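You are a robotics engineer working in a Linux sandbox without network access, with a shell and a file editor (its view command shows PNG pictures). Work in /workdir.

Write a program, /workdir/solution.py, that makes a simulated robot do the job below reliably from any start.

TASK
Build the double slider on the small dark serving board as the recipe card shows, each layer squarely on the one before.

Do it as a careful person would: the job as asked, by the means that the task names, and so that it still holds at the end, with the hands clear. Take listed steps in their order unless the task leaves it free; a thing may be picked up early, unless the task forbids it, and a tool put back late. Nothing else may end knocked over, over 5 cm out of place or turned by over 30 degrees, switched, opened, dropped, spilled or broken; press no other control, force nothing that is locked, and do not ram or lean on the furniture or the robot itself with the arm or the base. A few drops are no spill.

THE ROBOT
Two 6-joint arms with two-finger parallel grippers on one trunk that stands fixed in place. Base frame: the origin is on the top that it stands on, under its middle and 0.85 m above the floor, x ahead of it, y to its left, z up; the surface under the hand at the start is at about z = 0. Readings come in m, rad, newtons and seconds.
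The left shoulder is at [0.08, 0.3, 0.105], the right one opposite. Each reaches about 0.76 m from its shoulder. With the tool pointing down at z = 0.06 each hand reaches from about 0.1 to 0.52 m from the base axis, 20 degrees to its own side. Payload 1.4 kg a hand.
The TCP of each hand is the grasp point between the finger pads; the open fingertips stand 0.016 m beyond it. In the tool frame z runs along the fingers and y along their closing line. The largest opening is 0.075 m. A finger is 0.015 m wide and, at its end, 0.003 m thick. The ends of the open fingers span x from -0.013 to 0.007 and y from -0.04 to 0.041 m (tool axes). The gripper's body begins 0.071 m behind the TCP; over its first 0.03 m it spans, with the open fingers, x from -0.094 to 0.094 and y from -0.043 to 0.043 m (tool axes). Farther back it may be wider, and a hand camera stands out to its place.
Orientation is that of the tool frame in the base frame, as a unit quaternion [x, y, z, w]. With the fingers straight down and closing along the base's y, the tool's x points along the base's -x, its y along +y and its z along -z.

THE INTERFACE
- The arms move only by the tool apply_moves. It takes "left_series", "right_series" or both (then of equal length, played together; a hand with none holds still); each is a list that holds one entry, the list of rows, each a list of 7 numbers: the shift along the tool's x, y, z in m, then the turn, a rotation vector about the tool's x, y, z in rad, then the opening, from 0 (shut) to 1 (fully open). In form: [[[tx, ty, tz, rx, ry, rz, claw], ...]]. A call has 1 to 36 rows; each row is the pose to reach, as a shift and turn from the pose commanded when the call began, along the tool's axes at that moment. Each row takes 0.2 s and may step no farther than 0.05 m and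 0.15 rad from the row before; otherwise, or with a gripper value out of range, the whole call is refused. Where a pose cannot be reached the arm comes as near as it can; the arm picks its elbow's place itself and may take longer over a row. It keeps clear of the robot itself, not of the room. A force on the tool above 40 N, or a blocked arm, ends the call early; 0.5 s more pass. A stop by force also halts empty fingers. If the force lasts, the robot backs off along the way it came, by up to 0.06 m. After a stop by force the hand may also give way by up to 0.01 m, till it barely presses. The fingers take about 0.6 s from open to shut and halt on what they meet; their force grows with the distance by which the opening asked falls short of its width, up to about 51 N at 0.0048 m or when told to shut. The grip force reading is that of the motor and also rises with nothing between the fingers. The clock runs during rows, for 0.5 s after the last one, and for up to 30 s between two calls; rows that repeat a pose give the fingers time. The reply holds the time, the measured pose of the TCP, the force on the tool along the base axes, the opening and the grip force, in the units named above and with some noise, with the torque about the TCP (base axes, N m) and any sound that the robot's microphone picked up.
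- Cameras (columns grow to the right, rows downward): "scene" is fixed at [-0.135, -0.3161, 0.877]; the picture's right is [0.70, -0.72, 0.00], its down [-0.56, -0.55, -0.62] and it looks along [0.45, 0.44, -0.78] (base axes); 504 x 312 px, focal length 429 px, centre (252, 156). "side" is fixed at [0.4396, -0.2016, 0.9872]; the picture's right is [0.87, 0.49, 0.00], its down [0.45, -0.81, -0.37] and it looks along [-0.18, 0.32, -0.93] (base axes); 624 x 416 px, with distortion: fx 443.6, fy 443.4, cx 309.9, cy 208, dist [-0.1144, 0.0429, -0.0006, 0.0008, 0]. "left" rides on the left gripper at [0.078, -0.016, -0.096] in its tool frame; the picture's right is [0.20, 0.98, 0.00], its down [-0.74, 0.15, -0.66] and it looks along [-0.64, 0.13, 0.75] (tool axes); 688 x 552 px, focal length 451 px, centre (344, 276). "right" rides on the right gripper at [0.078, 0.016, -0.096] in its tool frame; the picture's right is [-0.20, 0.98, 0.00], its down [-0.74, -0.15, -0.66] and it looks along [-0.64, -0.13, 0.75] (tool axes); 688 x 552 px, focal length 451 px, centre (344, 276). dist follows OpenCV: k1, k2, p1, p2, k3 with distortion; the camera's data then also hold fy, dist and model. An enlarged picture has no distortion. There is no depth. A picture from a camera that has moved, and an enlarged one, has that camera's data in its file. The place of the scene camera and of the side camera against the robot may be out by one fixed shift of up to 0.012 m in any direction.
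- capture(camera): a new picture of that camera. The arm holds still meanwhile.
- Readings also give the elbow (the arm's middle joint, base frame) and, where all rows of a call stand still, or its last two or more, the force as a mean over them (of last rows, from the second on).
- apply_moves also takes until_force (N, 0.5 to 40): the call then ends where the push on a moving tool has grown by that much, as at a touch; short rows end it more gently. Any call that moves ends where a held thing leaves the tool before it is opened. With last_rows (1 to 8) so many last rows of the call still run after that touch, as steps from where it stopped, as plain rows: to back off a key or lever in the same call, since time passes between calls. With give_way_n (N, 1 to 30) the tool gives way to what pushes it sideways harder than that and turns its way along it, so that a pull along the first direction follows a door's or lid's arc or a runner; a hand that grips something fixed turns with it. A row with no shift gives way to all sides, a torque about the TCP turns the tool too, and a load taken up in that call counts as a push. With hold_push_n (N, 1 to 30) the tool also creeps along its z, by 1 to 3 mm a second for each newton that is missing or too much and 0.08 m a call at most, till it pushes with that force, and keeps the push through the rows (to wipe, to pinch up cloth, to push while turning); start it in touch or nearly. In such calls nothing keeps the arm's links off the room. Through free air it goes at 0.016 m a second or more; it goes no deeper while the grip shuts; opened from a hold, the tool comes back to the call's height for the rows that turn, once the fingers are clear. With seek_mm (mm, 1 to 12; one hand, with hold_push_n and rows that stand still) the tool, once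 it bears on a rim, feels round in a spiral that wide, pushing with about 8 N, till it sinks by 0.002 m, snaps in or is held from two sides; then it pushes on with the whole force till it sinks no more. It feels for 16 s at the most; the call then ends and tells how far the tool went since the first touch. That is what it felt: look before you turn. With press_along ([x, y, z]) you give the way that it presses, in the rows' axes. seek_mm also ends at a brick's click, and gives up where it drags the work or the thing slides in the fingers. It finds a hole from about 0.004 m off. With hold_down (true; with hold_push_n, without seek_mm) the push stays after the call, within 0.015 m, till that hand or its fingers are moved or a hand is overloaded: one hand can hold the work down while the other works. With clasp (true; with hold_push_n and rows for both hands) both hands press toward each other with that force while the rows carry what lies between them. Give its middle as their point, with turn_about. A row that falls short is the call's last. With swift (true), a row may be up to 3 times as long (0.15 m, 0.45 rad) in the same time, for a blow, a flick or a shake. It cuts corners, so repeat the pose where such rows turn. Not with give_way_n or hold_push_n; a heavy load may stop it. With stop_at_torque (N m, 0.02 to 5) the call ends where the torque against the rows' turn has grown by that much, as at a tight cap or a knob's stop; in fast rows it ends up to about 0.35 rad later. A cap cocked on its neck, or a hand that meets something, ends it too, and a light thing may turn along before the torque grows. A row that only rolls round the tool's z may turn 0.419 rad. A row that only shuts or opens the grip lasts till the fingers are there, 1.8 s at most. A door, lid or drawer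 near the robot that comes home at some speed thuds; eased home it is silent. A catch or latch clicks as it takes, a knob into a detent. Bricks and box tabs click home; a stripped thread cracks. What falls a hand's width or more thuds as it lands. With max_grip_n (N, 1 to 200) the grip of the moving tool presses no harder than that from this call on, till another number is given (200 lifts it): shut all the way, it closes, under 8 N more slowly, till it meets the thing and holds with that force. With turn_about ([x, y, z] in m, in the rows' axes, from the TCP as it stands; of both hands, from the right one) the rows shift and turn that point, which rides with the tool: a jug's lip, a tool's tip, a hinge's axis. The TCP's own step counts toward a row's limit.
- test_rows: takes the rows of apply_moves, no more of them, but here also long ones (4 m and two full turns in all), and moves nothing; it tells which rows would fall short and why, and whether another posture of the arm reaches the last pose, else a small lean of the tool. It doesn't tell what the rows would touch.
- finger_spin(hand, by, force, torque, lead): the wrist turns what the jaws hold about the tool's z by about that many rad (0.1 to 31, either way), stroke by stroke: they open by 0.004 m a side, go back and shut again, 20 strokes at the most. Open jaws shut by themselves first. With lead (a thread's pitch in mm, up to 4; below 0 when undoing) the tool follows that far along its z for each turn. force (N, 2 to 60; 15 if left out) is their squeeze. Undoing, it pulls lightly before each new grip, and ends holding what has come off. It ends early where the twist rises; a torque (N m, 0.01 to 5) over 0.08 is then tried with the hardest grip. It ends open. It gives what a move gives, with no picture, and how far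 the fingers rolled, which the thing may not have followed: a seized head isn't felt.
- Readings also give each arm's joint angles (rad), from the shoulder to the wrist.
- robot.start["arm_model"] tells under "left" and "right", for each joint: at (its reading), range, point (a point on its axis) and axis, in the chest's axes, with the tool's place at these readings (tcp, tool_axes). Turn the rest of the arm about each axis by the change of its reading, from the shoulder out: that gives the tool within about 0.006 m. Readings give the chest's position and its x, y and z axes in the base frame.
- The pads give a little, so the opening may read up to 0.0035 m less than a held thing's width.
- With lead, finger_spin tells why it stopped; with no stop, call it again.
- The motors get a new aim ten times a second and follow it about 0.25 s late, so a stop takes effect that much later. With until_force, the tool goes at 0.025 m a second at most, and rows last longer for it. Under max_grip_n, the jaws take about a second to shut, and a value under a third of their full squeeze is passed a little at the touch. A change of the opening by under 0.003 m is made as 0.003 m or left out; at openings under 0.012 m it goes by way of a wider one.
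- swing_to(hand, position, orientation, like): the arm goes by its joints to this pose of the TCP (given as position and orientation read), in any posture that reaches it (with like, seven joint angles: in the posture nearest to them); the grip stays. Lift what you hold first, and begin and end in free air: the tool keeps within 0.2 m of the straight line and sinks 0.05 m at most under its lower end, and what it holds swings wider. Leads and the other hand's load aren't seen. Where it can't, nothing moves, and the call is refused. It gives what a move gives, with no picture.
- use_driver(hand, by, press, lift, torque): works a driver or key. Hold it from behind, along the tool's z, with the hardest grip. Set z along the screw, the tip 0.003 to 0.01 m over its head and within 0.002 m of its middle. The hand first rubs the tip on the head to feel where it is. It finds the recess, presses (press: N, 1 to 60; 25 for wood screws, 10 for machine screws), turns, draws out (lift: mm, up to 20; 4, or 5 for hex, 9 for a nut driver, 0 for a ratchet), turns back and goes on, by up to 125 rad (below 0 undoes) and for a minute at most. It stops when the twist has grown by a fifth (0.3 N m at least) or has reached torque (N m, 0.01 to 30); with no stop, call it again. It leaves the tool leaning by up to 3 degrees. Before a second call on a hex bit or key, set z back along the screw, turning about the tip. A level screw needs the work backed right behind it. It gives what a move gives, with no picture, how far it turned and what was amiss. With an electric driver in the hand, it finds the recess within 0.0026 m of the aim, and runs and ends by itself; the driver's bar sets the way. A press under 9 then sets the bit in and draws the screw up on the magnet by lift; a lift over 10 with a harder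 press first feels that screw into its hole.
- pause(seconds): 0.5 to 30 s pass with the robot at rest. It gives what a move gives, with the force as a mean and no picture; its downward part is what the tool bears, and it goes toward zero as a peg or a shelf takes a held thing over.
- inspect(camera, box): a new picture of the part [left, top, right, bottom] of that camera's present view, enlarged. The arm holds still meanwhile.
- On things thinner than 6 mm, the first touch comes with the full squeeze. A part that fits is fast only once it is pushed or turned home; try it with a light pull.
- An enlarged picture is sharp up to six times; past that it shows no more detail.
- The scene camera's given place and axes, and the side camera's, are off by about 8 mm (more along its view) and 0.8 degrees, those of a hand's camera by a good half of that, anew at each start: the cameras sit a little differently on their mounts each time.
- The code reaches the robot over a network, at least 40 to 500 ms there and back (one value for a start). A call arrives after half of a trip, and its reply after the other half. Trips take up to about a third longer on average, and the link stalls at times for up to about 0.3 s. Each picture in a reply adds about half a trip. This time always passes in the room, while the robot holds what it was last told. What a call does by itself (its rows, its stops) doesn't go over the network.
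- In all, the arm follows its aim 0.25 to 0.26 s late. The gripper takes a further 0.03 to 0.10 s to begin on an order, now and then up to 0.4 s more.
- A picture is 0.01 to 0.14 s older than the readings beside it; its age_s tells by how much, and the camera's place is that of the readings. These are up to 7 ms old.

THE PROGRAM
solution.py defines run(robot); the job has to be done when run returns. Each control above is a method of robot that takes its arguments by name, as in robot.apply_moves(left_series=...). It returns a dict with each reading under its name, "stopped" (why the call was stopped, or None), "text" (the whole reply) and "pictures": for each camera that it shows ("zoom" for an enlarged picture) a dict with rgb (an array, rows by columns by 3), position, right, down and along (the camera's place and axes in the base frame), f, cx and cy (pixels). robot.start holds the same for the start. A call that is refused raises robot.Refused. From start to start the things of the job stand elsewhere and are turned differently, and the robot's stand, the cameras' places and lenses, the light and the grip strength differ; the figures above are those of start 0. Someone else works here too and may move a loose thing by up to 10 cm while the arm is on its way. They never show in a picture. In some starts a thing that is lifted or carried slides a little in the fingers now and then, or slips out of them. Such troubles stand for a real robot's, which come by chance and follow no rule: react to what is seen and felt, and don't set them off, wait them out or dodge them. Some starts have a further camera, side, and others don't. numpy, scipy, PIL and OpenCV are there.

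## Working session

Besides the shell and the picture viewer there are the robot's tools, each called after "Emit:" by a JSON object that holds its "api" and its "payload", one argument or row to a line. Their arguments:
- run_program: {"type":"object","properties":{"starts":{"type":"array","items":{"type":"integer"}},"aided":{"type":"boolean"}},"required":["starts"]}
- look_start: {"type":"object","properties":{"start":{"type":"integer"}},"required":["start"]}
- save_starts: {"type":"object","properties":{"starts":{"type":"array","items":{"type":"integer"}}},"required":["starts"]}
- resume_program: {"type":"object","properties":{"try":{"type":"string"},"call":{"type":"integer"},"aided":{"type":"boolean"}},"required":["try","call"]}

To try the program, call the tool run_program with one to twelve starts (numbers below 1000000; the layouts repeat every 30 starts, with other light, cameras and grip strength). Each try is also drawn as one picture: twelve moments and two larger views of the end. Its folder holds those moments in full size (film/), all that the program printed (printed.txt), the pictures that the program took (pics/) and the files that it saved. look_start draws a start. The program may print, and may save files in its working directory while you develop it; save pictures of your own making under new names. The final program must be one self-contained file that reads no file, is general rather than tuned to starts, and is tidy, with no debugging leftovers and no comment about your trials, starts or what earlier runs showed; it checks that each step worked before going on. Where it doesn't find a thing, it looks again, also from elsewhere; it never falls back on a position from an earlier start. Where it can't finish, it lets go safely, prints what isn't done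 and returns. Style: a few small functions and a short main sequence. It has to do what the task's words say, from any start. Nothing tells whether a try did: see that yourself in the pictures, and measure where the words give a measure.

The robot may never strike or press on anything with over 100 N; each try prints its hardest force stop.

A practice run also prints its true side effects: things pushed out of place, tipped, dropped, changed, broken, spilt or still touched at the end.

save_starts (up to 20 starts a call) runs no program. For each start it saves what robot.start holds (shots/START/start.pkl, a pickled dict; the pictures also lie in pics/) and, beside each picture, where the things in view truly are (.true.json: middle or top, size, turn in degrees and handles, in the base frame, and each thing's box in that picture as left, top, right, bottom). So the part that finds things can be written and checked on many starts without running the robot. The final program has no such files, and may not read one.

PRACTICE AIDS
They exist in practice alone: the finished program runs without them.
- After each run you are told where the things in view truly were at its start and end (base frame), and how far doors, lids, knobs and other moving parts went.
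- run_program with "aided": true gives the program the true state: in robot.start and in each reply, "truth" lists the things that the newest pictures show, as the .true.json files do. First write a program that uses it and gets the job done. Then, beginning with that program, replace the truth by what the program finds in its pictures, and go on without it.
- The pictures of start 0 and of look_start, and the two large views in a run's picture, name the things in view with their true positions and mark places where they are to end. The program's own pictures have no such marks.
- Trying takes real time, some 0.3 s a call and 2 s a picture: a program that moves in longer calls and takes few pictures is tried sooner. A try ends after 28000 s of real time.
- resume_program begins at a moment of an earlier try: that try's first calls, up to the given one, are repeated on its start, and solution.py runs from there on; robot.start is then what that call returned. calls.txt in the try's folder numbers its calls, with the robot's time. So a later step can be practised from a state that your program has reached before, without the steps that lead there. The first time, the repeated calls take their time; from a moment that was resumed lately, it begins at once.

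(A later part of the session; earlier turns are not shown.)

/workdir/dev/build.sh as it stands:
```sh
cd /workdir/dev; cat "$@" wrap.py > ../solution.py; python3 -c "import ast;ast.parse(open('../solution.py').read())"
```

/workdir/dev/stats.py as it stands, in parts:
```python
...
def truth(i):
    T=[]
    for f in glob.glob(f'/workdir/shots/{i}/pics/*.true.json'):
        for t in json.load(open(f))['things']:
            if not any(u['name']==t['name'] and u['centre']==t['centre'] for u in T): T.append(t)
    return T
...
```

```bash
cd /workdir/dev && cat p4_job.py wrap.py b.sh
```

```text
# ---------------------------------------------------------------- the scene

class Scene:
    """All that is known about the things, kept up to date by looking."""

    def __init__(self, robot):
        self.robot, self.belief = robot, Belief()
        self.arms = [Arm(robot, side, self.belief) for side in ("left", "right")]
        self.cameras = {arm: HandCamera(arm) for arm in self.arms}
        self.board = Thing(self.belief, "board")
        self.foods = [Thing(self.belief, name) for name in RECIPE]
        self.trays = [Thing(self.belief, "tray") for _ in range(2)]
        self.stack, self.handled, self.busy, self.taken_at = [], set(), None, None

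    def known(self):
        return [t for t in [self.board] + self.foods + self.trays
                if not (t.lost or t.carrier is self.board and self.board.lost)]

    def held(self):
        return next((food for food in self.known() if food.squeezed_to), None)

    def stack_top(self):
        return (self.stack[-1] if self.stack else self.board).top

    def stack_axis(self):
        return (self.stack[0] if self.stack else self.board).position[:2]

    def travel_height(self):
        return max([.05] + [food.top + .022 for food in self.foods if food.carrier is self.board])

    def floor_at(self, point):
        if not self.board.lost and self.board.outside(point) < 0:
            return HEIGHT["board"]
        return TRAY_FLOOR if any(tray.lost or tray.outside(point) < 0 for tray in self.trays) else 0

    def look(self, arm):
        """Takes a picture, follows the known things in it and searches it for the lost ones."""
        view = self.cameras[arm].capture(empty=not self.held())
        for thing in set(self.known()) - set(self.stack):
            self.belief.loosen(thing.slot, (.002, .0003, .001, .02) if thing.squeezed_to else (.0003, .0003, 0, .003))
        before = self.belief.state()
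        support = self.follow(view, self.known())
        first = dict(support)
        gone = [t for t, s in support.items() if s.fit < .4 and s.cover > .35 and t not in self.stack
                and np.linalg.norm(t.position - view.camera()[0]) < .3]
        if self.held() in gone and fills_its_outline(view, self.held()):
            gone.remove(self.held())
        if gone:
            self.belief.restore(before)
            for thing in gone:
                thing.lost = True
            support = self.follow(view, self.known())
        for group in ([self.board], self.foods, self.trays):
            support.update(self.search(view, group))
        debug(self, view, support, {t: first[t] for t in gone})
        return support

    def follow(self, view, wanted):
        view.off_board[:] = 1
        if not self.board.lost and in_front(view, self.board, view.camera()):
            blank_out(view.off_board, silhouette(view, self.board, view.camera())[1], 3)
        return align(view, self.belief, self.known(), [t for t in wanted if t not in self.stack[:-1]])

    def sightings(self, view, name):
        """Where in the view a thing of that name may be, apart from the things already known."""
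        free, camera = view.free.copy(), view.camera()
        for thing in self.known():
            if thing.name != "tray" and (thing is not self.board or name == "tray") and in_front(view, thing, camera):
                blank_out(free, silhouette(view, thing, camera)[1], 2)
        if name in ("tray", "board"):
            free[view.chroma > .7] = 0
            return distinct(candidates(view, name, 0, free), .05)[:4]
        found = candidates(view, name, TRAY_RIBS if name in ON_RIBS else TRAY_FLOOR, free)
        if self.stack and not self.board.lost and not self.held() and any(f.name == name for f in self.handled):
            found += [c for c in candidates(view, name, self.stack_top(), view.free)
                      if np.linalg.norm(c.position[:2] - self.stack_axis()) < .03]
        return distinct(found, .03)[:4]

    def search(self, view, group):
        """Tries the sightings of lost things, best first, and keeps those whose outline fits."""
        support = {}
        found = [c for name in {t.name for t in group if t.lost} for c in self.sightings(view, name)]
        for sighting in sorted(found, key=lambda c: -c.score):
            lost = [t for t in group if t.lost and t.name == sighting.name]
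            if not lost or any(not t.lost and np.linalg.norm(t.position - sighting.position) < .03
                               and t not in self.stack for t in group):
                continue
            thing = min(lost, key=lambda t: np.linalg.norm(t.position - sighting.position) if t.ever_seen else .12)
            before, carrier, outcomes = self.belief.state(), thing.carrier, []
            for yaw in sighting.yaw + np.pi / 2 * np.arange(2 if thing.name == "tray" else 1):
                self.suppose(view, thing, sighting.position, yaw)
                outcomes.append((self.follow(view, [thing]).get(thing, Support()), self.belief.state()))
                self.belief.restore(before)
            best, state = max(outcomes, key=lambda outcome: outcome[0].fit)
            note("    try", thing.name, sighting.score, sighting.position * 1e3, *["%.2f/%.2f" % o[0] for o in outcomes])
            if best.fit > .68 and best.cover > .45:
                self.belief.restore(state)
                support[thing], thing.ever_seen = best, True
            else:
                thing.lost, thing.carrier = True, carrier
        return support

    def suppose(self, view, thing, position, yaw):
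        """Puts the thing where it was sighted, resting on whatever is there."""
        height, carrier = 0, None
        if thing is self.board:
            yaw = thing.yaw + wrap(4 * (yaw - thing.yaw)) / 4
        elif thing.name != "tray":
            height = max(self.floor_at(position), position[2] * (position[2] > HEIGHT["board"]))
            height = TRAY_RIBS if height == TRAY_FLOOR and thing.name in ON_RIBS else height
            carrier = self.board if height >= HEIGHT["board"] else None
        ray = position - view.camera()[0]
        doubt = .004 if thing in self.handled else .0004 * (thing.name in RECIPE) + .0001
        thing.put(position + ray * (height - position[2]) / ray[2], yaw, (.03, .03, doubt, .3), carrier)

    def hints(self, name):
        """Where the fixed cameras see something like the thing."""
        found = []
        for camera in sorted({"scene", "side"} & set(self.robot.start["pictures"])):
            found += self.sightings(View(self.robot.capture(camera=camera)["pictures"][camera]), name)
        return [c.position for c in distinct(found, .08)[:3]]

    def use(self, arm):
        """Only one arm is out at a time; the other waits beside its base."""
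        if self.busy not in (None, arm):
            self.withdraw(self.busy)
        if arm and self.busy is not arm and not self.cameras[arm].finger_views:
            self.withdraw(arm, 0)
        self.busy = arm

    def withdraw(self, arm, outward=.2):
        bearing = outward * np.sign(arm.pivots[0, 1])
        rest = Pose(np.r_[arm.pivots[0, :2] + .21 * turn(bearing)[:2, 0], .11], bearing, 0)
        self.travel(arm, rest)

    def travel(self, arm, pose):
        """Up over everything, then across."""
        high, now = self.travel_height(), arm.pose
        way = [shifted(now, height=high)] * int(now.tip[2] < high - .004)
        return arm.move(*way, pose, stride=.018 if self.held() else .028)

    def survey(self, spot):
        """Looks at a spot from close to the nearest arm's base, where nothing can be in the way."""
        arm = self.busy if self.held() else min(self.arms, key=lambda a: np.linalg.norm(a.pivots[0] - spot))
        bearing, distance = arm.bearing(spot), np.linalg.norm((spot - arm.pivots[0])[:2])
        lean = np.clip(np.arctan2(distance - .12, .21) - .45, 0, .55)
        for radius in np.arange(.19, .28, .015):
            pose = Pose(np.r_[arm.pivots[0, :2] + radius * turn(bearing)[:2, 0], .11 + .06 * lean], bearing, lean)
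            if arm.reaches(pose):
                self.use(arm)
                self.travel(arm, pose)
                self.look(arm)
                return

    def spots(self, thing):
        if thing.ever_seen:
            yield thing.position
        yield from self.hints(thing.name)
        if not self.held():
            self.use(None)
            yield from self.hints(thing.name)
        for arm, distance, bearing in product(self.arms, (.25, .42), (.1, -.4, -.9, -1.3)):
            yield arm.pivots[0] + distance * turn(bearing * np.sign(arm.pivots[0, 1]))[:, 0]

    def locate(self, *alike):
        """Looks around until one of these things is found, and gives it."""
        spots = self.spots(alike[0])
        while all(thing.lost for thing in alike):
            spot = next(spots, None)
            if spot is None:
                raise GiveUp("I cannot find the " + alike[0].name)
            note("survey", alike[0].name, spot * 1e3)
            self.survey(spot)
        return next(thing for thing in alike if not thing.lost)


def fills_its_outline(view, thing):
    pixels = silhouette(view, thing, view.camera())[1]
    inside = pixels.mean(0) + np.array([.3, .55, .8])[:, None, None] * (pixels - pixels.mean(0))
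    fill = sample(view.likeness(thing.name), inside)[sample(view.free, inside) > 0].mean()
    note("    fill", fill)
    return fill > .6


# ---------------------------------------------------------------- picking and placing

def approach_opening(food):
    return min(FULL_OPENING, 2 * HALF[food.name][0] + (.011 if food.name in ON_RIBS else .015))


def finger_room(scene, food, pose):
    """How far the open fingertips stay from other things and from the trays' rims."""
    across = approach_opening(food) / 2 + .004
    corners = pose.tip + np.array(list(product((-.007, .007), (-across, across), [0]))) @ turn(pose.yaw).T
    return min([.009] + [np.abs(t.outside(corners) + .003).min() if t.name == "tray" else t.outside(corners).min()
                         for t in scene.known() if t is not food and (t.name == "tray" or t.top > pose.tip[2])])


def clears_stack(scene, pose):
    hand = pose.tip + (HAND - FINGERTIP) @ tool_axes(pose.yaw, pose.lean).T
    return not np.any((np.linalg.norm(hand[:, :2] - scene.stack_axis(), axis=1) < .06)
                      & (hand[:, 2] < scene.stack_top() + .008))


def grip_poses(scene, arm, food, lean):
    """Ways to take the food, best first. What lies on ribs is gripped across them."""
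    position, bearing = food.position, arm.bearing(food.position)
    on_stack = food.carrier is scene.board and position[2] > scene.stack_top() - .005
    floor = scene.stack_top() if on_stack else scene.floor_at(position)
    height = max(position[2] + KINDS[food.name].tips, floor + (-.001 if food.name in LIMP else .0015))
    tray = next((t for t in scene.trays if not t.lost and t.outside(position) < 0), None)
    if food.name in ON_RIBS and tray:
        yaws = tray.yaw + np.array([1, -1]) * np.pi / 2
    else:
        yaws = bearing + np.radians(np.arange(-80, 81, 8))
    if food.name == "cheddar":
        yaws = np.unique(np.round(yaws + wrap(4 * (food.yaw - yaws)) / 4, 4))
    poses = [Pose(np.r_[position[:2], height + .006 * np.sin(lean)], yaw, lean) for yaw in yaws]
    return sorted(poses, key=lambda p: abs(wrap(p.yaw - bearing)) - 150 * finger_room(scene, food, p))


def plan(scene, food):
    """The arm and the most upright grip with which both the food and the stack are in reach."""
    high = scene.travel_height()
    arms = sorted(scene.arms, key=lambda a: np.linalg.norm(a.pivots[0] - food.position))
    for leans, arm in product((np.arange(0, .46, .05), np.arange(.5, .76, .05)), arms):
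        for lean in leans:
            over = Pose(np.r_[scene.stack_axis(), high], arm.bearing(scene.board.position), lean)
            if arm.reaches(over) and arm.reaches(shifted(over, -.015)):
                for pose in grip_poses(scene, arm, food, lean)[:8]:
                    if arm.reaches(pose) and arm.reaches(shifted(pose, height=high)) and clears_stack(scene, pose):
                        return arm, pose
    raise GiveUp("no arm reaches both the %s and the board" % food.name)


def standing_back(arm, pose, back, height):
    views = [shifted(pose, share * back, height) for share in (1, .6, .3, 0)]
    return next((view for view in views if arm.reaches(view)), views[-1])


def approach(scene, arm, aim, needed, back, hover):
    """Closes in on the pose aim() with a look at each stage. False if something moved or went missing."""
    for stage, slack in enumerate((.02, .006, .003)):
        goal = aim()
        if stage == 0:
            scene.travel(arm, standing_back(arm, goal, back, max(scene.travel_height(), .06)))
        else:
            arm.settle(shifted(goal, height=goal.tip[2] + hover * (stage == 1)), stride=.012 / stage)
        support = scene.look(arm)
        if any(t.lost or t not in support for t in needed) or np.linalg.norm(aim().tip - goal.tip) > slack:
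            note("approach broken", stage)
            return False
    note("arrived", (arm.pose.tip - aim().tip) * 1e3)
    return np.linalg.norm(arm.pose.tip - aim().tip) < .005


def pick(scene, food):
    """Takes the food up. Gives the lean of the grip, or None if the food is not in the hand."""
    arm, pose = plan(scene, food)
    note("plan", food.name, arm.side, pose.lean, wrap(pose.yaw - arm.bearing(pose.tip)))
    scene.use(arm)
    arm.fingers(approach_opening(food))

    def aim():
        return min(grip_poses(scene, arm, food, pose.lean), key=lambda p: abs(wrap(p.yaw - pose.yaw)))

    if not approach(scene, arm, aim, [food], .035, food.top + .012 - pose.tip[2]):
        return None
    scene.taken_at = arm.pose
    arm.fingers(KINDS[food.name].grip)
    now = arm.pose
    arm.level, across = arm.tool()[1].T @ turn(now.yaw), turn(now.yaw)[:, 1]
    centred = food.position - across * (across @ (food.position - now.tip))
    food.put(centred, now.yaw, (.002, .0005, .001, .03), arm, arm.width)
    scene.handled.add(food)
    arm.move(shifted(now, height=max(scene.travel_height(), now.tip[2] + .025)), stride=.008)
    scene.look(arm)
    note("held", scene.belief.mean[food.slot] * 1e3, arm.width)
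    return pose.lean if scene.held() else None


def place(scene, food, lean):
    """Lowers the held food to just above the stack's axis and lets go."""
    arm = scene.busy

    def aim():
        yaw, held = arm.bearing(scene.board.position), scene.belief.mean[food.slot][:3]
        tip = np.r_[scene.stack_axis(), scene.stack_top() + .002] - turn(yaw) @ held
        tip[2] = max(tip[2], scene.stack_top() + .002 + .006 * np.sin(lean))
        poses = [Pose(tip + [0, 0, .03 * more], yaw, lean + more) for more in np.arange(0, .36, .05)]
        return next((p for p in poses if arm.reaches(shifted(p, height=p.tip[2] + .012))), poses[-1])

    for _ in range(5):
        scene.locate(scene.board)
        if scene.held() and approach(scene, arm, aim, [food, scene.board], .055, .012):
            break
        if not scene.held():
            return
    else:
        raise GiveUp("I cannot bring the %s over the board" % food.name)
    note("release", scene.belief.mean[food.slot] * 1e3, arm.width)
    food.put(np.r_[food.position[:2], scene.stack_top()], food.yaw, (.003, .003, .001, .1), scene.board)
    arm.fingers(FULL_OPENING)
    above = shifted(arm.pose, height=food.top + .01)
    arm.move(above, standing_back(arm, above, .04, food.top + .02), stride=.01)
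    scene.look(arm)
    note("placed", scene.belief.mean[food.slot] * 1e3)


def sits_squarely(scene, food):
    return not food.lost and food.carrier is scene.board and abs(food.position[2] - scene.stack_top()) < .006 \
        and np.linalg.norm(food.position[:2] - scene.stack_axis()) < (.007 if scene.stack else .02)


def add_layer(scene, name):
    spare = [food for food in scene.foods if food.name == name and food not in scene.stack]
    for _ in range(8):
        food = scene.locate(*([f for f in spare if f in scene.handled] or spare))
        scene.locate(scene.board)
        if sits_squarely(scene, food):
            scene.stack.append(food)
            return
        lean = pick(scene, food)
        if lean is not None:
            place(scene, food, lean)
    raise GiveUp("the %s will not sit squarely on the stack" % name)


def let_go(scene):
    """Lays down whatever is still held where it was taken, and clears the hands."""
    if scene.held():
        scene.travel(scene.busy, shifted(scene.taken_at, height=scene.travel_height()))
        scene.busy.move(shifted(scene.taken_at, height=scene.taken_at.tip[2] + .002), stride=.008)
        scene.busy.fingers(approach_opening(scene.held()))
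    scene.use(None)


def run(robot):
    scene = Scene(robot)
    try:
        for name in RECIPE:
            add_layer(scene, name)
    except (GiveUp, robot.Refused) as reason:
        print("Not done: %s. Still to be stacked: %s." % (reason, ", ".join(RECIPE[len(scene.stack):])))
    let_go(scene)


# ======== development wrapper
import pickle, traceback, os, re
LOG, NOTES, FRAMES = [], [], []
np.set_printoptions(precision=1, suppress=True, linewidth=200)
def note(*a):
    NOTES.append('%d ' % len(LOG) + ' '.join('%.4g' % x if isinstance(x, float) else str(x) for x in a))
def debug(world, view, support, gone={}):
    view.arm = view.hand.arm
    note('  look', view.arm.side[0], *['%s %.2f/%.2f' % (t.name[:3], *s) for t, s in support.items()], *['GONE-%s %.2f/%.2f' % (t.name, *s) for t, s in gone.items()])
    cam = view.camera(); im = (255 * (np.clip(view.rgb[:, :, ::-1], 0, 255) / 255) ** .7).astype(np.uint8).copy()
    for t in world.known():
        o, a = t.frame()
        if ((o + SURFACE[t.name] @ a.T - cam[0]) @ cam[1][:, 2]).min() < .02: continue
        px = silhouette(view, t, cam)[1]
        col = (128, 128, 128) if t not in support else (255, 255, 0) if support[t][0] > .5 else (255, 0, 255)
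        cv2.polylines(im, [(np.clip(px, -2e3, 2e3) * 16).astype(np.int32)], True, col, 1, cv2.LINE_AA, 4)
    cv2.putText(im, '%d %s' % (len(LOG), view.arm.side), (5, 540), 0, 1, (0, 255, 255), 2)
    os.makedirs(OUT + 'dbg', exist_ok=True); cv2.imwrite(OUT + 'dbg/%03d.jpg' % len(LOG), im[:, :], [1, 85])
    FRAMES.append((len(LOG), view.arm.side, view.arm.tool(), [(t.name, t.position, t.yaw, type(t.carrier).__name__) for t in world.known()]))
OUT = ''
class Rec:
    def __init__(s, r): s.r = r; s.start = r.start; s.Refused = r.Refused; s.first = r.start
    def __getattr__(s, n):
        def f(**k):
            rep = getattr(s.r, n)(**k); LOG.append((n, k, rep))
            if n == 'apply_moves':
                for l in rep['text'].split('\n'):
                    if not re.match(r'(time_s|left_|right_|chest|stops so far|(left|right) joints allow)', l): note('SAYS', l[:170])
            return rep
        return f
_run = run
def run(robot):
    try: _run(Rec(robot))
    except Exception: note(traceback.format_exc()); print(traceback.format_exc()[-600:])
    finally:
        open(OUT + 'notes.txt', 'w').write('\n'.join(NOTES) + '\n')
        if not OUT: pickle.dump((robot.start, LOG, FRAMES), open('log.pkl', 'wb'))
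sh /workdir/dev/build.sh p1_shapes.py p2_arm.py p3_see.py p4_job.py
```

View /workdir/start0/pics/000_side.png

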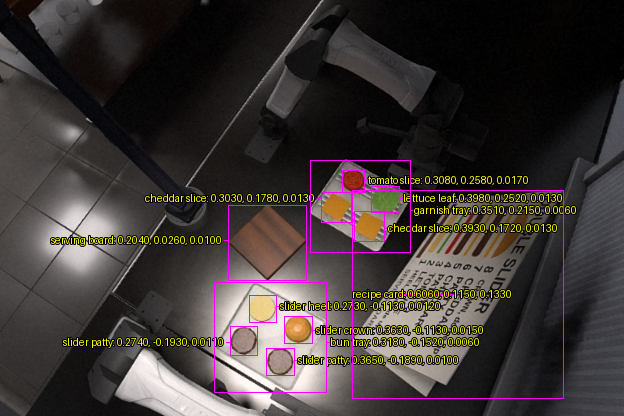

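```bash
cd /workdir/dev && cat sh.py cr.py lg.py tt.py rp.py; cat x3.py x4.py | head -150; ls ../runs; cat ../runs/011_start0/notes.txt 2>/dev/null | head -5
```

```text
import sys
from u import *
d=sorted(glob.glob(f'/workdir/runs/{sys.argv[1]}*'))[-1]
lo,hi=[int(a) for a in sys.argv[2].split(':')]
f=[x for x in sorted(glob.glob(d+'/dbg/*.jpg')) if lo<=int(x[-7:-4])<=hi]
cols=int(sys.argv[3]) if len(sys.argv)>3 else 4; W=int(sys.argv[4]) if len(sys.argv)>4 else 1600
ims=[]
for x in f:
    im=cv2.imread(x)[:400]; cv2.putText(im,x[-7:-4],(5,390),0,1,(0,255,255),2); ims.append(im)
w=W//cols; montage(ims,'/workdir/dev/m.png',cols,(w,int(w*400/688)))
import sys
from lg import *
from u import *
st,L,F=ld(sys.argv[1]); lo,hi=map(int,sys.argv[2].split(':')); x0,y0,x1,y1=map(int,sys.argv[3].split(',')); cols=int(sys.argv[4])
ims=[]
for i,(n,k,r) in enumerate(L,1):
    if lo<=i<=hi and n=='capture' and k['camera'] in('left','right'):
        im=(255*(r['pictures'][k['camera']]['rgb'][y0:y1,x0:x1,::-1]/255)**.7).astype(np.uint8).copy(); cv2.putText(im,str(i),(3,20),0,.7,(0,255,255),2); ims.append(im)
w=1500//cols; montage(ims,'/workdir/dev/m.png',cols,(w,int(w*(y1-y0)/(x1-x0))))
import pickle,glob,sys,numpy as np
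np.set_printoptions(precision=1,suppress=True,linewidth=220)
def ld(n): return pickle.load(open(sorted(glob.glob(f'/workdir/runs/{n}*'))[-1]+'/log.pkl','rb'))
if __name__=='__main__':
  st,L,F=ld(sys.argv[1]); lo,hi=map(int,sys.argv[2].split(':'))
  for i,(n,k,r) in enumerate(L,1):
    if lo<=i<=hi and n=='apply_moves':
        h='left' if 'left_series' in k else 'right'; rows=np.array(k[h+'_series'][0])
        print(i,h[0],len(rows),'%.1f'%r['time_s'],rows[-1,:6]*1e3,'%.1f'%(rows[-1,6]*75),'|',np.array(r[h+'_position'])*1e3,r[h+'_grip_width'],r[h+'_gripper_force'],r[h+'_wrist_force'],(r['stopped'] or '')[:30], r.get('sound',''))
import sys
from lg import *
st,L,F=ld(sys.argv[1]); lo,hi=map(int,sys.argv[2].split(':')); nm=sys.argv[3]; last=None
for i,(n,k,r) in enumerate(L,1):
    if lo<=i<=hi and 'truth' in r:
        s=[]
        for t in r['truth']:
            if nm in t['name']:
                s.append('%s top %s %s %s'%([round(1e3*v) for v in t['centre']],round(1e3*t.get('top_z',0)),[round(1e3*c[2]) for c in t.get('own_corners',[])],t.get('lies_open',t.get('turn',''))))
        if s!=last: print(i,n[:3],*s)
        last=s
"""perception replay: rp.py RUN last  (only looks, no grips)"""
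import sys,os,shutil
from lg import *
src=''.join(open(f).read() for f in('p1_shapes.py','p2_arm.py','p3_see.py','p4_job.py','wrap.py'))
exec(src)
def replay(run,last,out='/workdir/runs/rp/'):
    global OUT
    st,L,F=ld(run); OUT=out; shutil.rmtree(out,ignore_errors=True); os.makedirs(out); LOG.clear(); NOTES.clear()
    class R:
        start=st
        def capture(s,camera): return LOG[-1][2]
    sc=Scene(R())
    for n,k,r in L[:last]:
        LOG.append((n,k,r))
        if n=='apply_moves': sc.arms['right_series' in k].read(r)
        elif n=='capture' and k['camera'] in('left','right'): sc.look(sc.arms[k['camera']=='right'])
    return sc
if __name__=='__main__':
    sc=replay(sys.argv[1],int(sys.argv[2])); print('\n'.join(NOTES))

def tr(robot, name, near):
    t = sorted([t for t in LOG[-1][2]['truth'] if name in t['name']], key=lambda t: np.linalg.norm(np.array(t['centre'][:2]) - near[:2]))
    t = t[0] if t else None
    return t and '%s top %d %s %s' % ([round(1e3*v) for v in t['centre']], round(1e3*t['top_z']), [round(1e3*c[2]) for c in t['own_corners']], t['lies_open'])

def trial(scene, k, home, along, wide, grip, z, ahead=0, fast=False, lean=0):
    robot, food, arm = scene.robot, scene.foods[k], scene.arms[0]
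    scene.locate(food)
    tray = next(t for t in scene.trays if not t.lost and t.outside(food.position) < 0)
    scene.use(arm); arm.fingers(wide)
    yaw = min(tray.yaw + np.pi / 2 * (not along) + np.array([0, np.pi]), key=lambda y: abs(wrap(y - arm.bearing(food.position))))
    aim = lambda: Pose(np.r_[food.position[:2], max(z, .0155 * along)] + ahead * turn(yaw)[:, 0], yaw, lean)
    ok = approach(scene, arm, aim, [food], .035, .026 - aim().tip[2])
    at = aim(); home.setdefault(k, at.tip); T = lambda: tr(robot, food.name, arm.pose.tip)
    note('X', grip, ahead, lean, ok, (arm.pose.tip - aim().tip) * 1e3, np.array(home[k]) * 1e3)
    if along: arm.move(shifted(at, height=z), stride=.004); note('X  pressed', arm.pose.tip[2] * 1e3, LOG[-1][2]['left_wrist_force'])
    if fast: arm.send([arm.aim] * 2, grip, max_grip_n=12)
    else: arm.fingers(grip)
    food.lost = True
    if arm.width < grip + .003:
        arm.move(shifted(at, height=.05), stride=.008); a = T()
        b = arm.bearing(at.tip) - .6
        arm.move(Pose(np.r_[arm.pivots[0, :2] + .33 * turn(b)[:2, 0], .06], b, lean), stride=.018)
        arm.move(shifted(at, height=.05), stride=.018); note('X  lifted', arm.width, a, '|', T())
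        debug(scene, scene.cameras[arm].capture(False), {})
        arm.settle(at._replace(tip=np.r_[home[k][:2], .0145 if along else .010]), stride=.008)
    arm.fingers(wide + .003 * along)
    arm.move(shifted(arm.pose, height=.03), shifted(at, .03, .06), stride=.01); note('X  left', T())
    scene.look(arm)

def run(robot):
    scene = Scene(robot); home = {}
    scene.locate(scene.foods[1])
    for grip, ahead, lean in ((.059, 0, 0), (.061, 0, .1), (.059, 0, .25), (.057, -.003, .1), (.059, .003, .35), (.062, 0, .2), (.057, 0, .2)):
        trial(scene, 1, home, 0, .073, grip, .005 + .006 * np.sin(lean), ahead, False, lean)

def run(robot):
    scene = Scene(robot); arm = scene.arms[1]
    scene.withdraw(arm, 0)
    out = []
    for bearing in (.45,):
      for lean in (0, -.2, -.4):
        for swing in (0, .5, .9, 1.25, 1.57, 1.95, -1.57):
            row = ''
            for r in (.09, .10, .11, .12, .13, .14, .15, .16, .17):
                pose = Pose(np.r_[arm.pivots[0, :2] + r * turn(bearing)[:2, 0], .007], bearing + swing, lean)
                mid = Pose(np.r_[arm.pivots[0, :2] + .21 * turn(bearing)[:2, 0], .03], bearing + swing, lean)
                origin, axes, _ = arm.chain(arm.aim); rows = []
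                for p in (mid, pose):
                    A = tool_axes(p.yaw, p.lean)
                    rows.append([*((p.tip - A @ FINGERTIP - origin) @ axes), *Rotation.from_matrix(axes.T @ A).as_rotvec(), 1])
                t = robot.test_rows(right_series=[np.array(rows).tolist()])['text']
                if t not in out: out.append(t)
                ok = 'short' not in t and "can't" not in t and 'meet' not in t
                row += ('.' if ok else 'M' if 'meet' in t else 'x') + ('+' if arm.reaches(pose) else '-') + ' '
            note('X', lean, swing, row)
    for t in out[:3] + out[-2:]: note('X', t[:400])
002_start0
003_start0
004_start0
004_start3
004_start5
005_start0
005_start1
005_start12
005_start15
005_start19
005_start2
005_start7
005_start9
006_start0
007_start0
008_start0
008_start3
009_start0
010_start0
010_start3
011_start1
011_start2
011_start4
011_start5
011_start6
011_start7
012_start5
012_start7
013_start5
013_start7
014_start7
015_start7
016_start7
017_start35
017_start4
017_start7
018_start6
rp
```

```bash
cd /workdir/dev && cat ../runs/018_start6/notes.txt | cut -c1-330; cat stats.py | head -20; python3 -c "
from stats import *
for t in truth(6).values() if isinstance(truth(6),dict) else truth(6): print(t['name'], t.get('centre'), t.get('turn'))
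" 2>&1 | tail -12; ls ../shots/6/pics
```

```text
10 X 0 0 M- M- M- M- M- M- M- M- .- 
19 X 0 0.5 M- M- M- M- M- M- M- .- .- 
28 X 0 0.9 M- M- .- .- .- .- .- .- .+ 
37 X 0 1.25 M- M- M- M- .- .- .- .- .- 
46 X 0 1.57 M- M- M- M- .- .- .- .- .- 
55 X 0 1.95 M- M- M- M- M- M- .- .- .- 
64 X 0 -1.57 M- M- M- M- .- .+ .+ .+ .+ 
73 X -0.2 0 M- M- M- M- M- .- .- .- .+ 
82 X -0.2 0.5 M- M- M- M- M- .- .- .- .- 
91 X -0.2 0.9 M- M- .- .- .- .- .- .- .+ 
100 X -0.2 1.25 M- M- M- .- .- .- .- .- .- 
109 X -0.2 1.57 M- M- M- M- M- .- .- .- .- 
118 X -0.2 1.95 M- M- M- M- M- M- M- M- .- 
127 X -0.2 -1.57 M- M- M- M- .- .+ .+ .+ .+ 
136 X -0.4 0 M- M- .- .- .- .- .+ .+ .+ 
145 X -0.4 0.5 M- M- M- .- .- .- .- .+ .+ 
154 X -0.4 0.9 M- M- .- .- .- .- .- .+ .+ 
163 X -0.4 1.25 M- M- M- .- .- .- .- .- .- 
172 X -0.4 1.57 M- M- M- M- M- .- .- .- .- 
181 X -0.4 1.95 M- M- M- M- M- M- M- M- .- 
190 X -0.4 -1.57 M- M- M- .- .+ .+ .+ .+ .+ 
190 X right hand would fall short: row 2 (row 2: the arm would meet the robot's body; short by 0.071 m and 0.0 rad; no clear posture reaches the last pose from here; it does with the tool turned by [-0.489, 0.175, 0.0] rad about the base axes)
190 X right hand would fall short: row 2 (row 2: the arm would meet the robot's body; short by 0.061 m and 0.0 rad; no clear posture reaches the last pose from here; it does with the tool turned by [-0.489, 0.175, 0.0] rad about the base axes)
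190 X right hand would fall short: row 2 (row 2: the arm would meet the robot's body; short by 0.051 m and 0.0 rad; no clear posture reaches the last pose from here; it does with the tool turned by [-0.489, 0.175, 0.0] rad about the base axes)
190 X right hand would fall short: row 2 (row 2: the arm would meet the robot's body; short by 0.023 m and 0.0 rad; no clear posture reaches the last pose from here; it does with the tool turned by [-0.209, 0.436, 0.209] rad about the base axes)
190 X right hand would fall short: row 2 (row 2: the arm would meet the robot's body; short by 0.013 m and 0.0 rad; no clear posture reaches the last pose from here; it does with the tool turned by [-0.105, 0.209, 0.105] rad about the base axes)
import json,glob,pickle,numpy as np
def truth(i):
    T=[]
    for f in glob.glob(f'/workdir/shots/{i}/pics/*.true.json'):
        for t in json.load(open(f))['things']:
            if not any(u['name']==t['name'] and u['centre']==t['centre'] for u in T): T.append(t)
    return T
if __name__=='__main__':
  for i in range(20):
    T=truth(i); s=pickle.load(open(f'shots/{i}/start.pkl','rb'))
    d={t['name']:t for t in T}
    print(i,len(T),list(s['pictures']),*[f"{n.split()[0]} {d[n]['centre'][:2]} {d[n]['yaw']}" for n in ['serving board','garnish tray','bun tray','recipe card']], s['left_position'],s['right_position'])
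  for i in range(0,20,2):
    T=truth(i)
    for t in sorted(T,key=lambda t:t['name']):
        if 'corners' in t:
            c=np.array(t['corners']); print(i,t['name'],t['centre'],t['top_z'],np.round(np.linalg.norm(c[0]-c[2]),4),np.round(np.linalg.norm(c[1]-c[3]),4), end=' | ')
    print([t['size'] for t in T if 'size' in t])
slider heel [0.174, -0.169, 0.012] None
lettuce leaf [0.255, 0.215, 0.013] None
tomato slice [0.165, 0.214, 0.017] None
slider patty [0.183, -0.249, 0.011] None
slider patty [0.274, -0.235, 0.01] None
cheddar slice [0.166, 0.134, 0.013] None
cheddar slice [0.256, 0.135, 0.013] None
slider crown [0.264, -0.16, 0.015] None
serving board [0.164, -0.015, 0.01] None
bun tray [0.223, -0.203, 0.006] None
garnish tray [0.211, 0.174, 0.006] None
recipe card [0.548, 0.002, 0.133] None
000_left.json
000_left.png
000_left.true.json
000_right.json
000_right.png
000_right.true.json
000_scene.json
000_scene.png
000_scene.true.json
000_side.json
000_side.png
000_side.true.json
```

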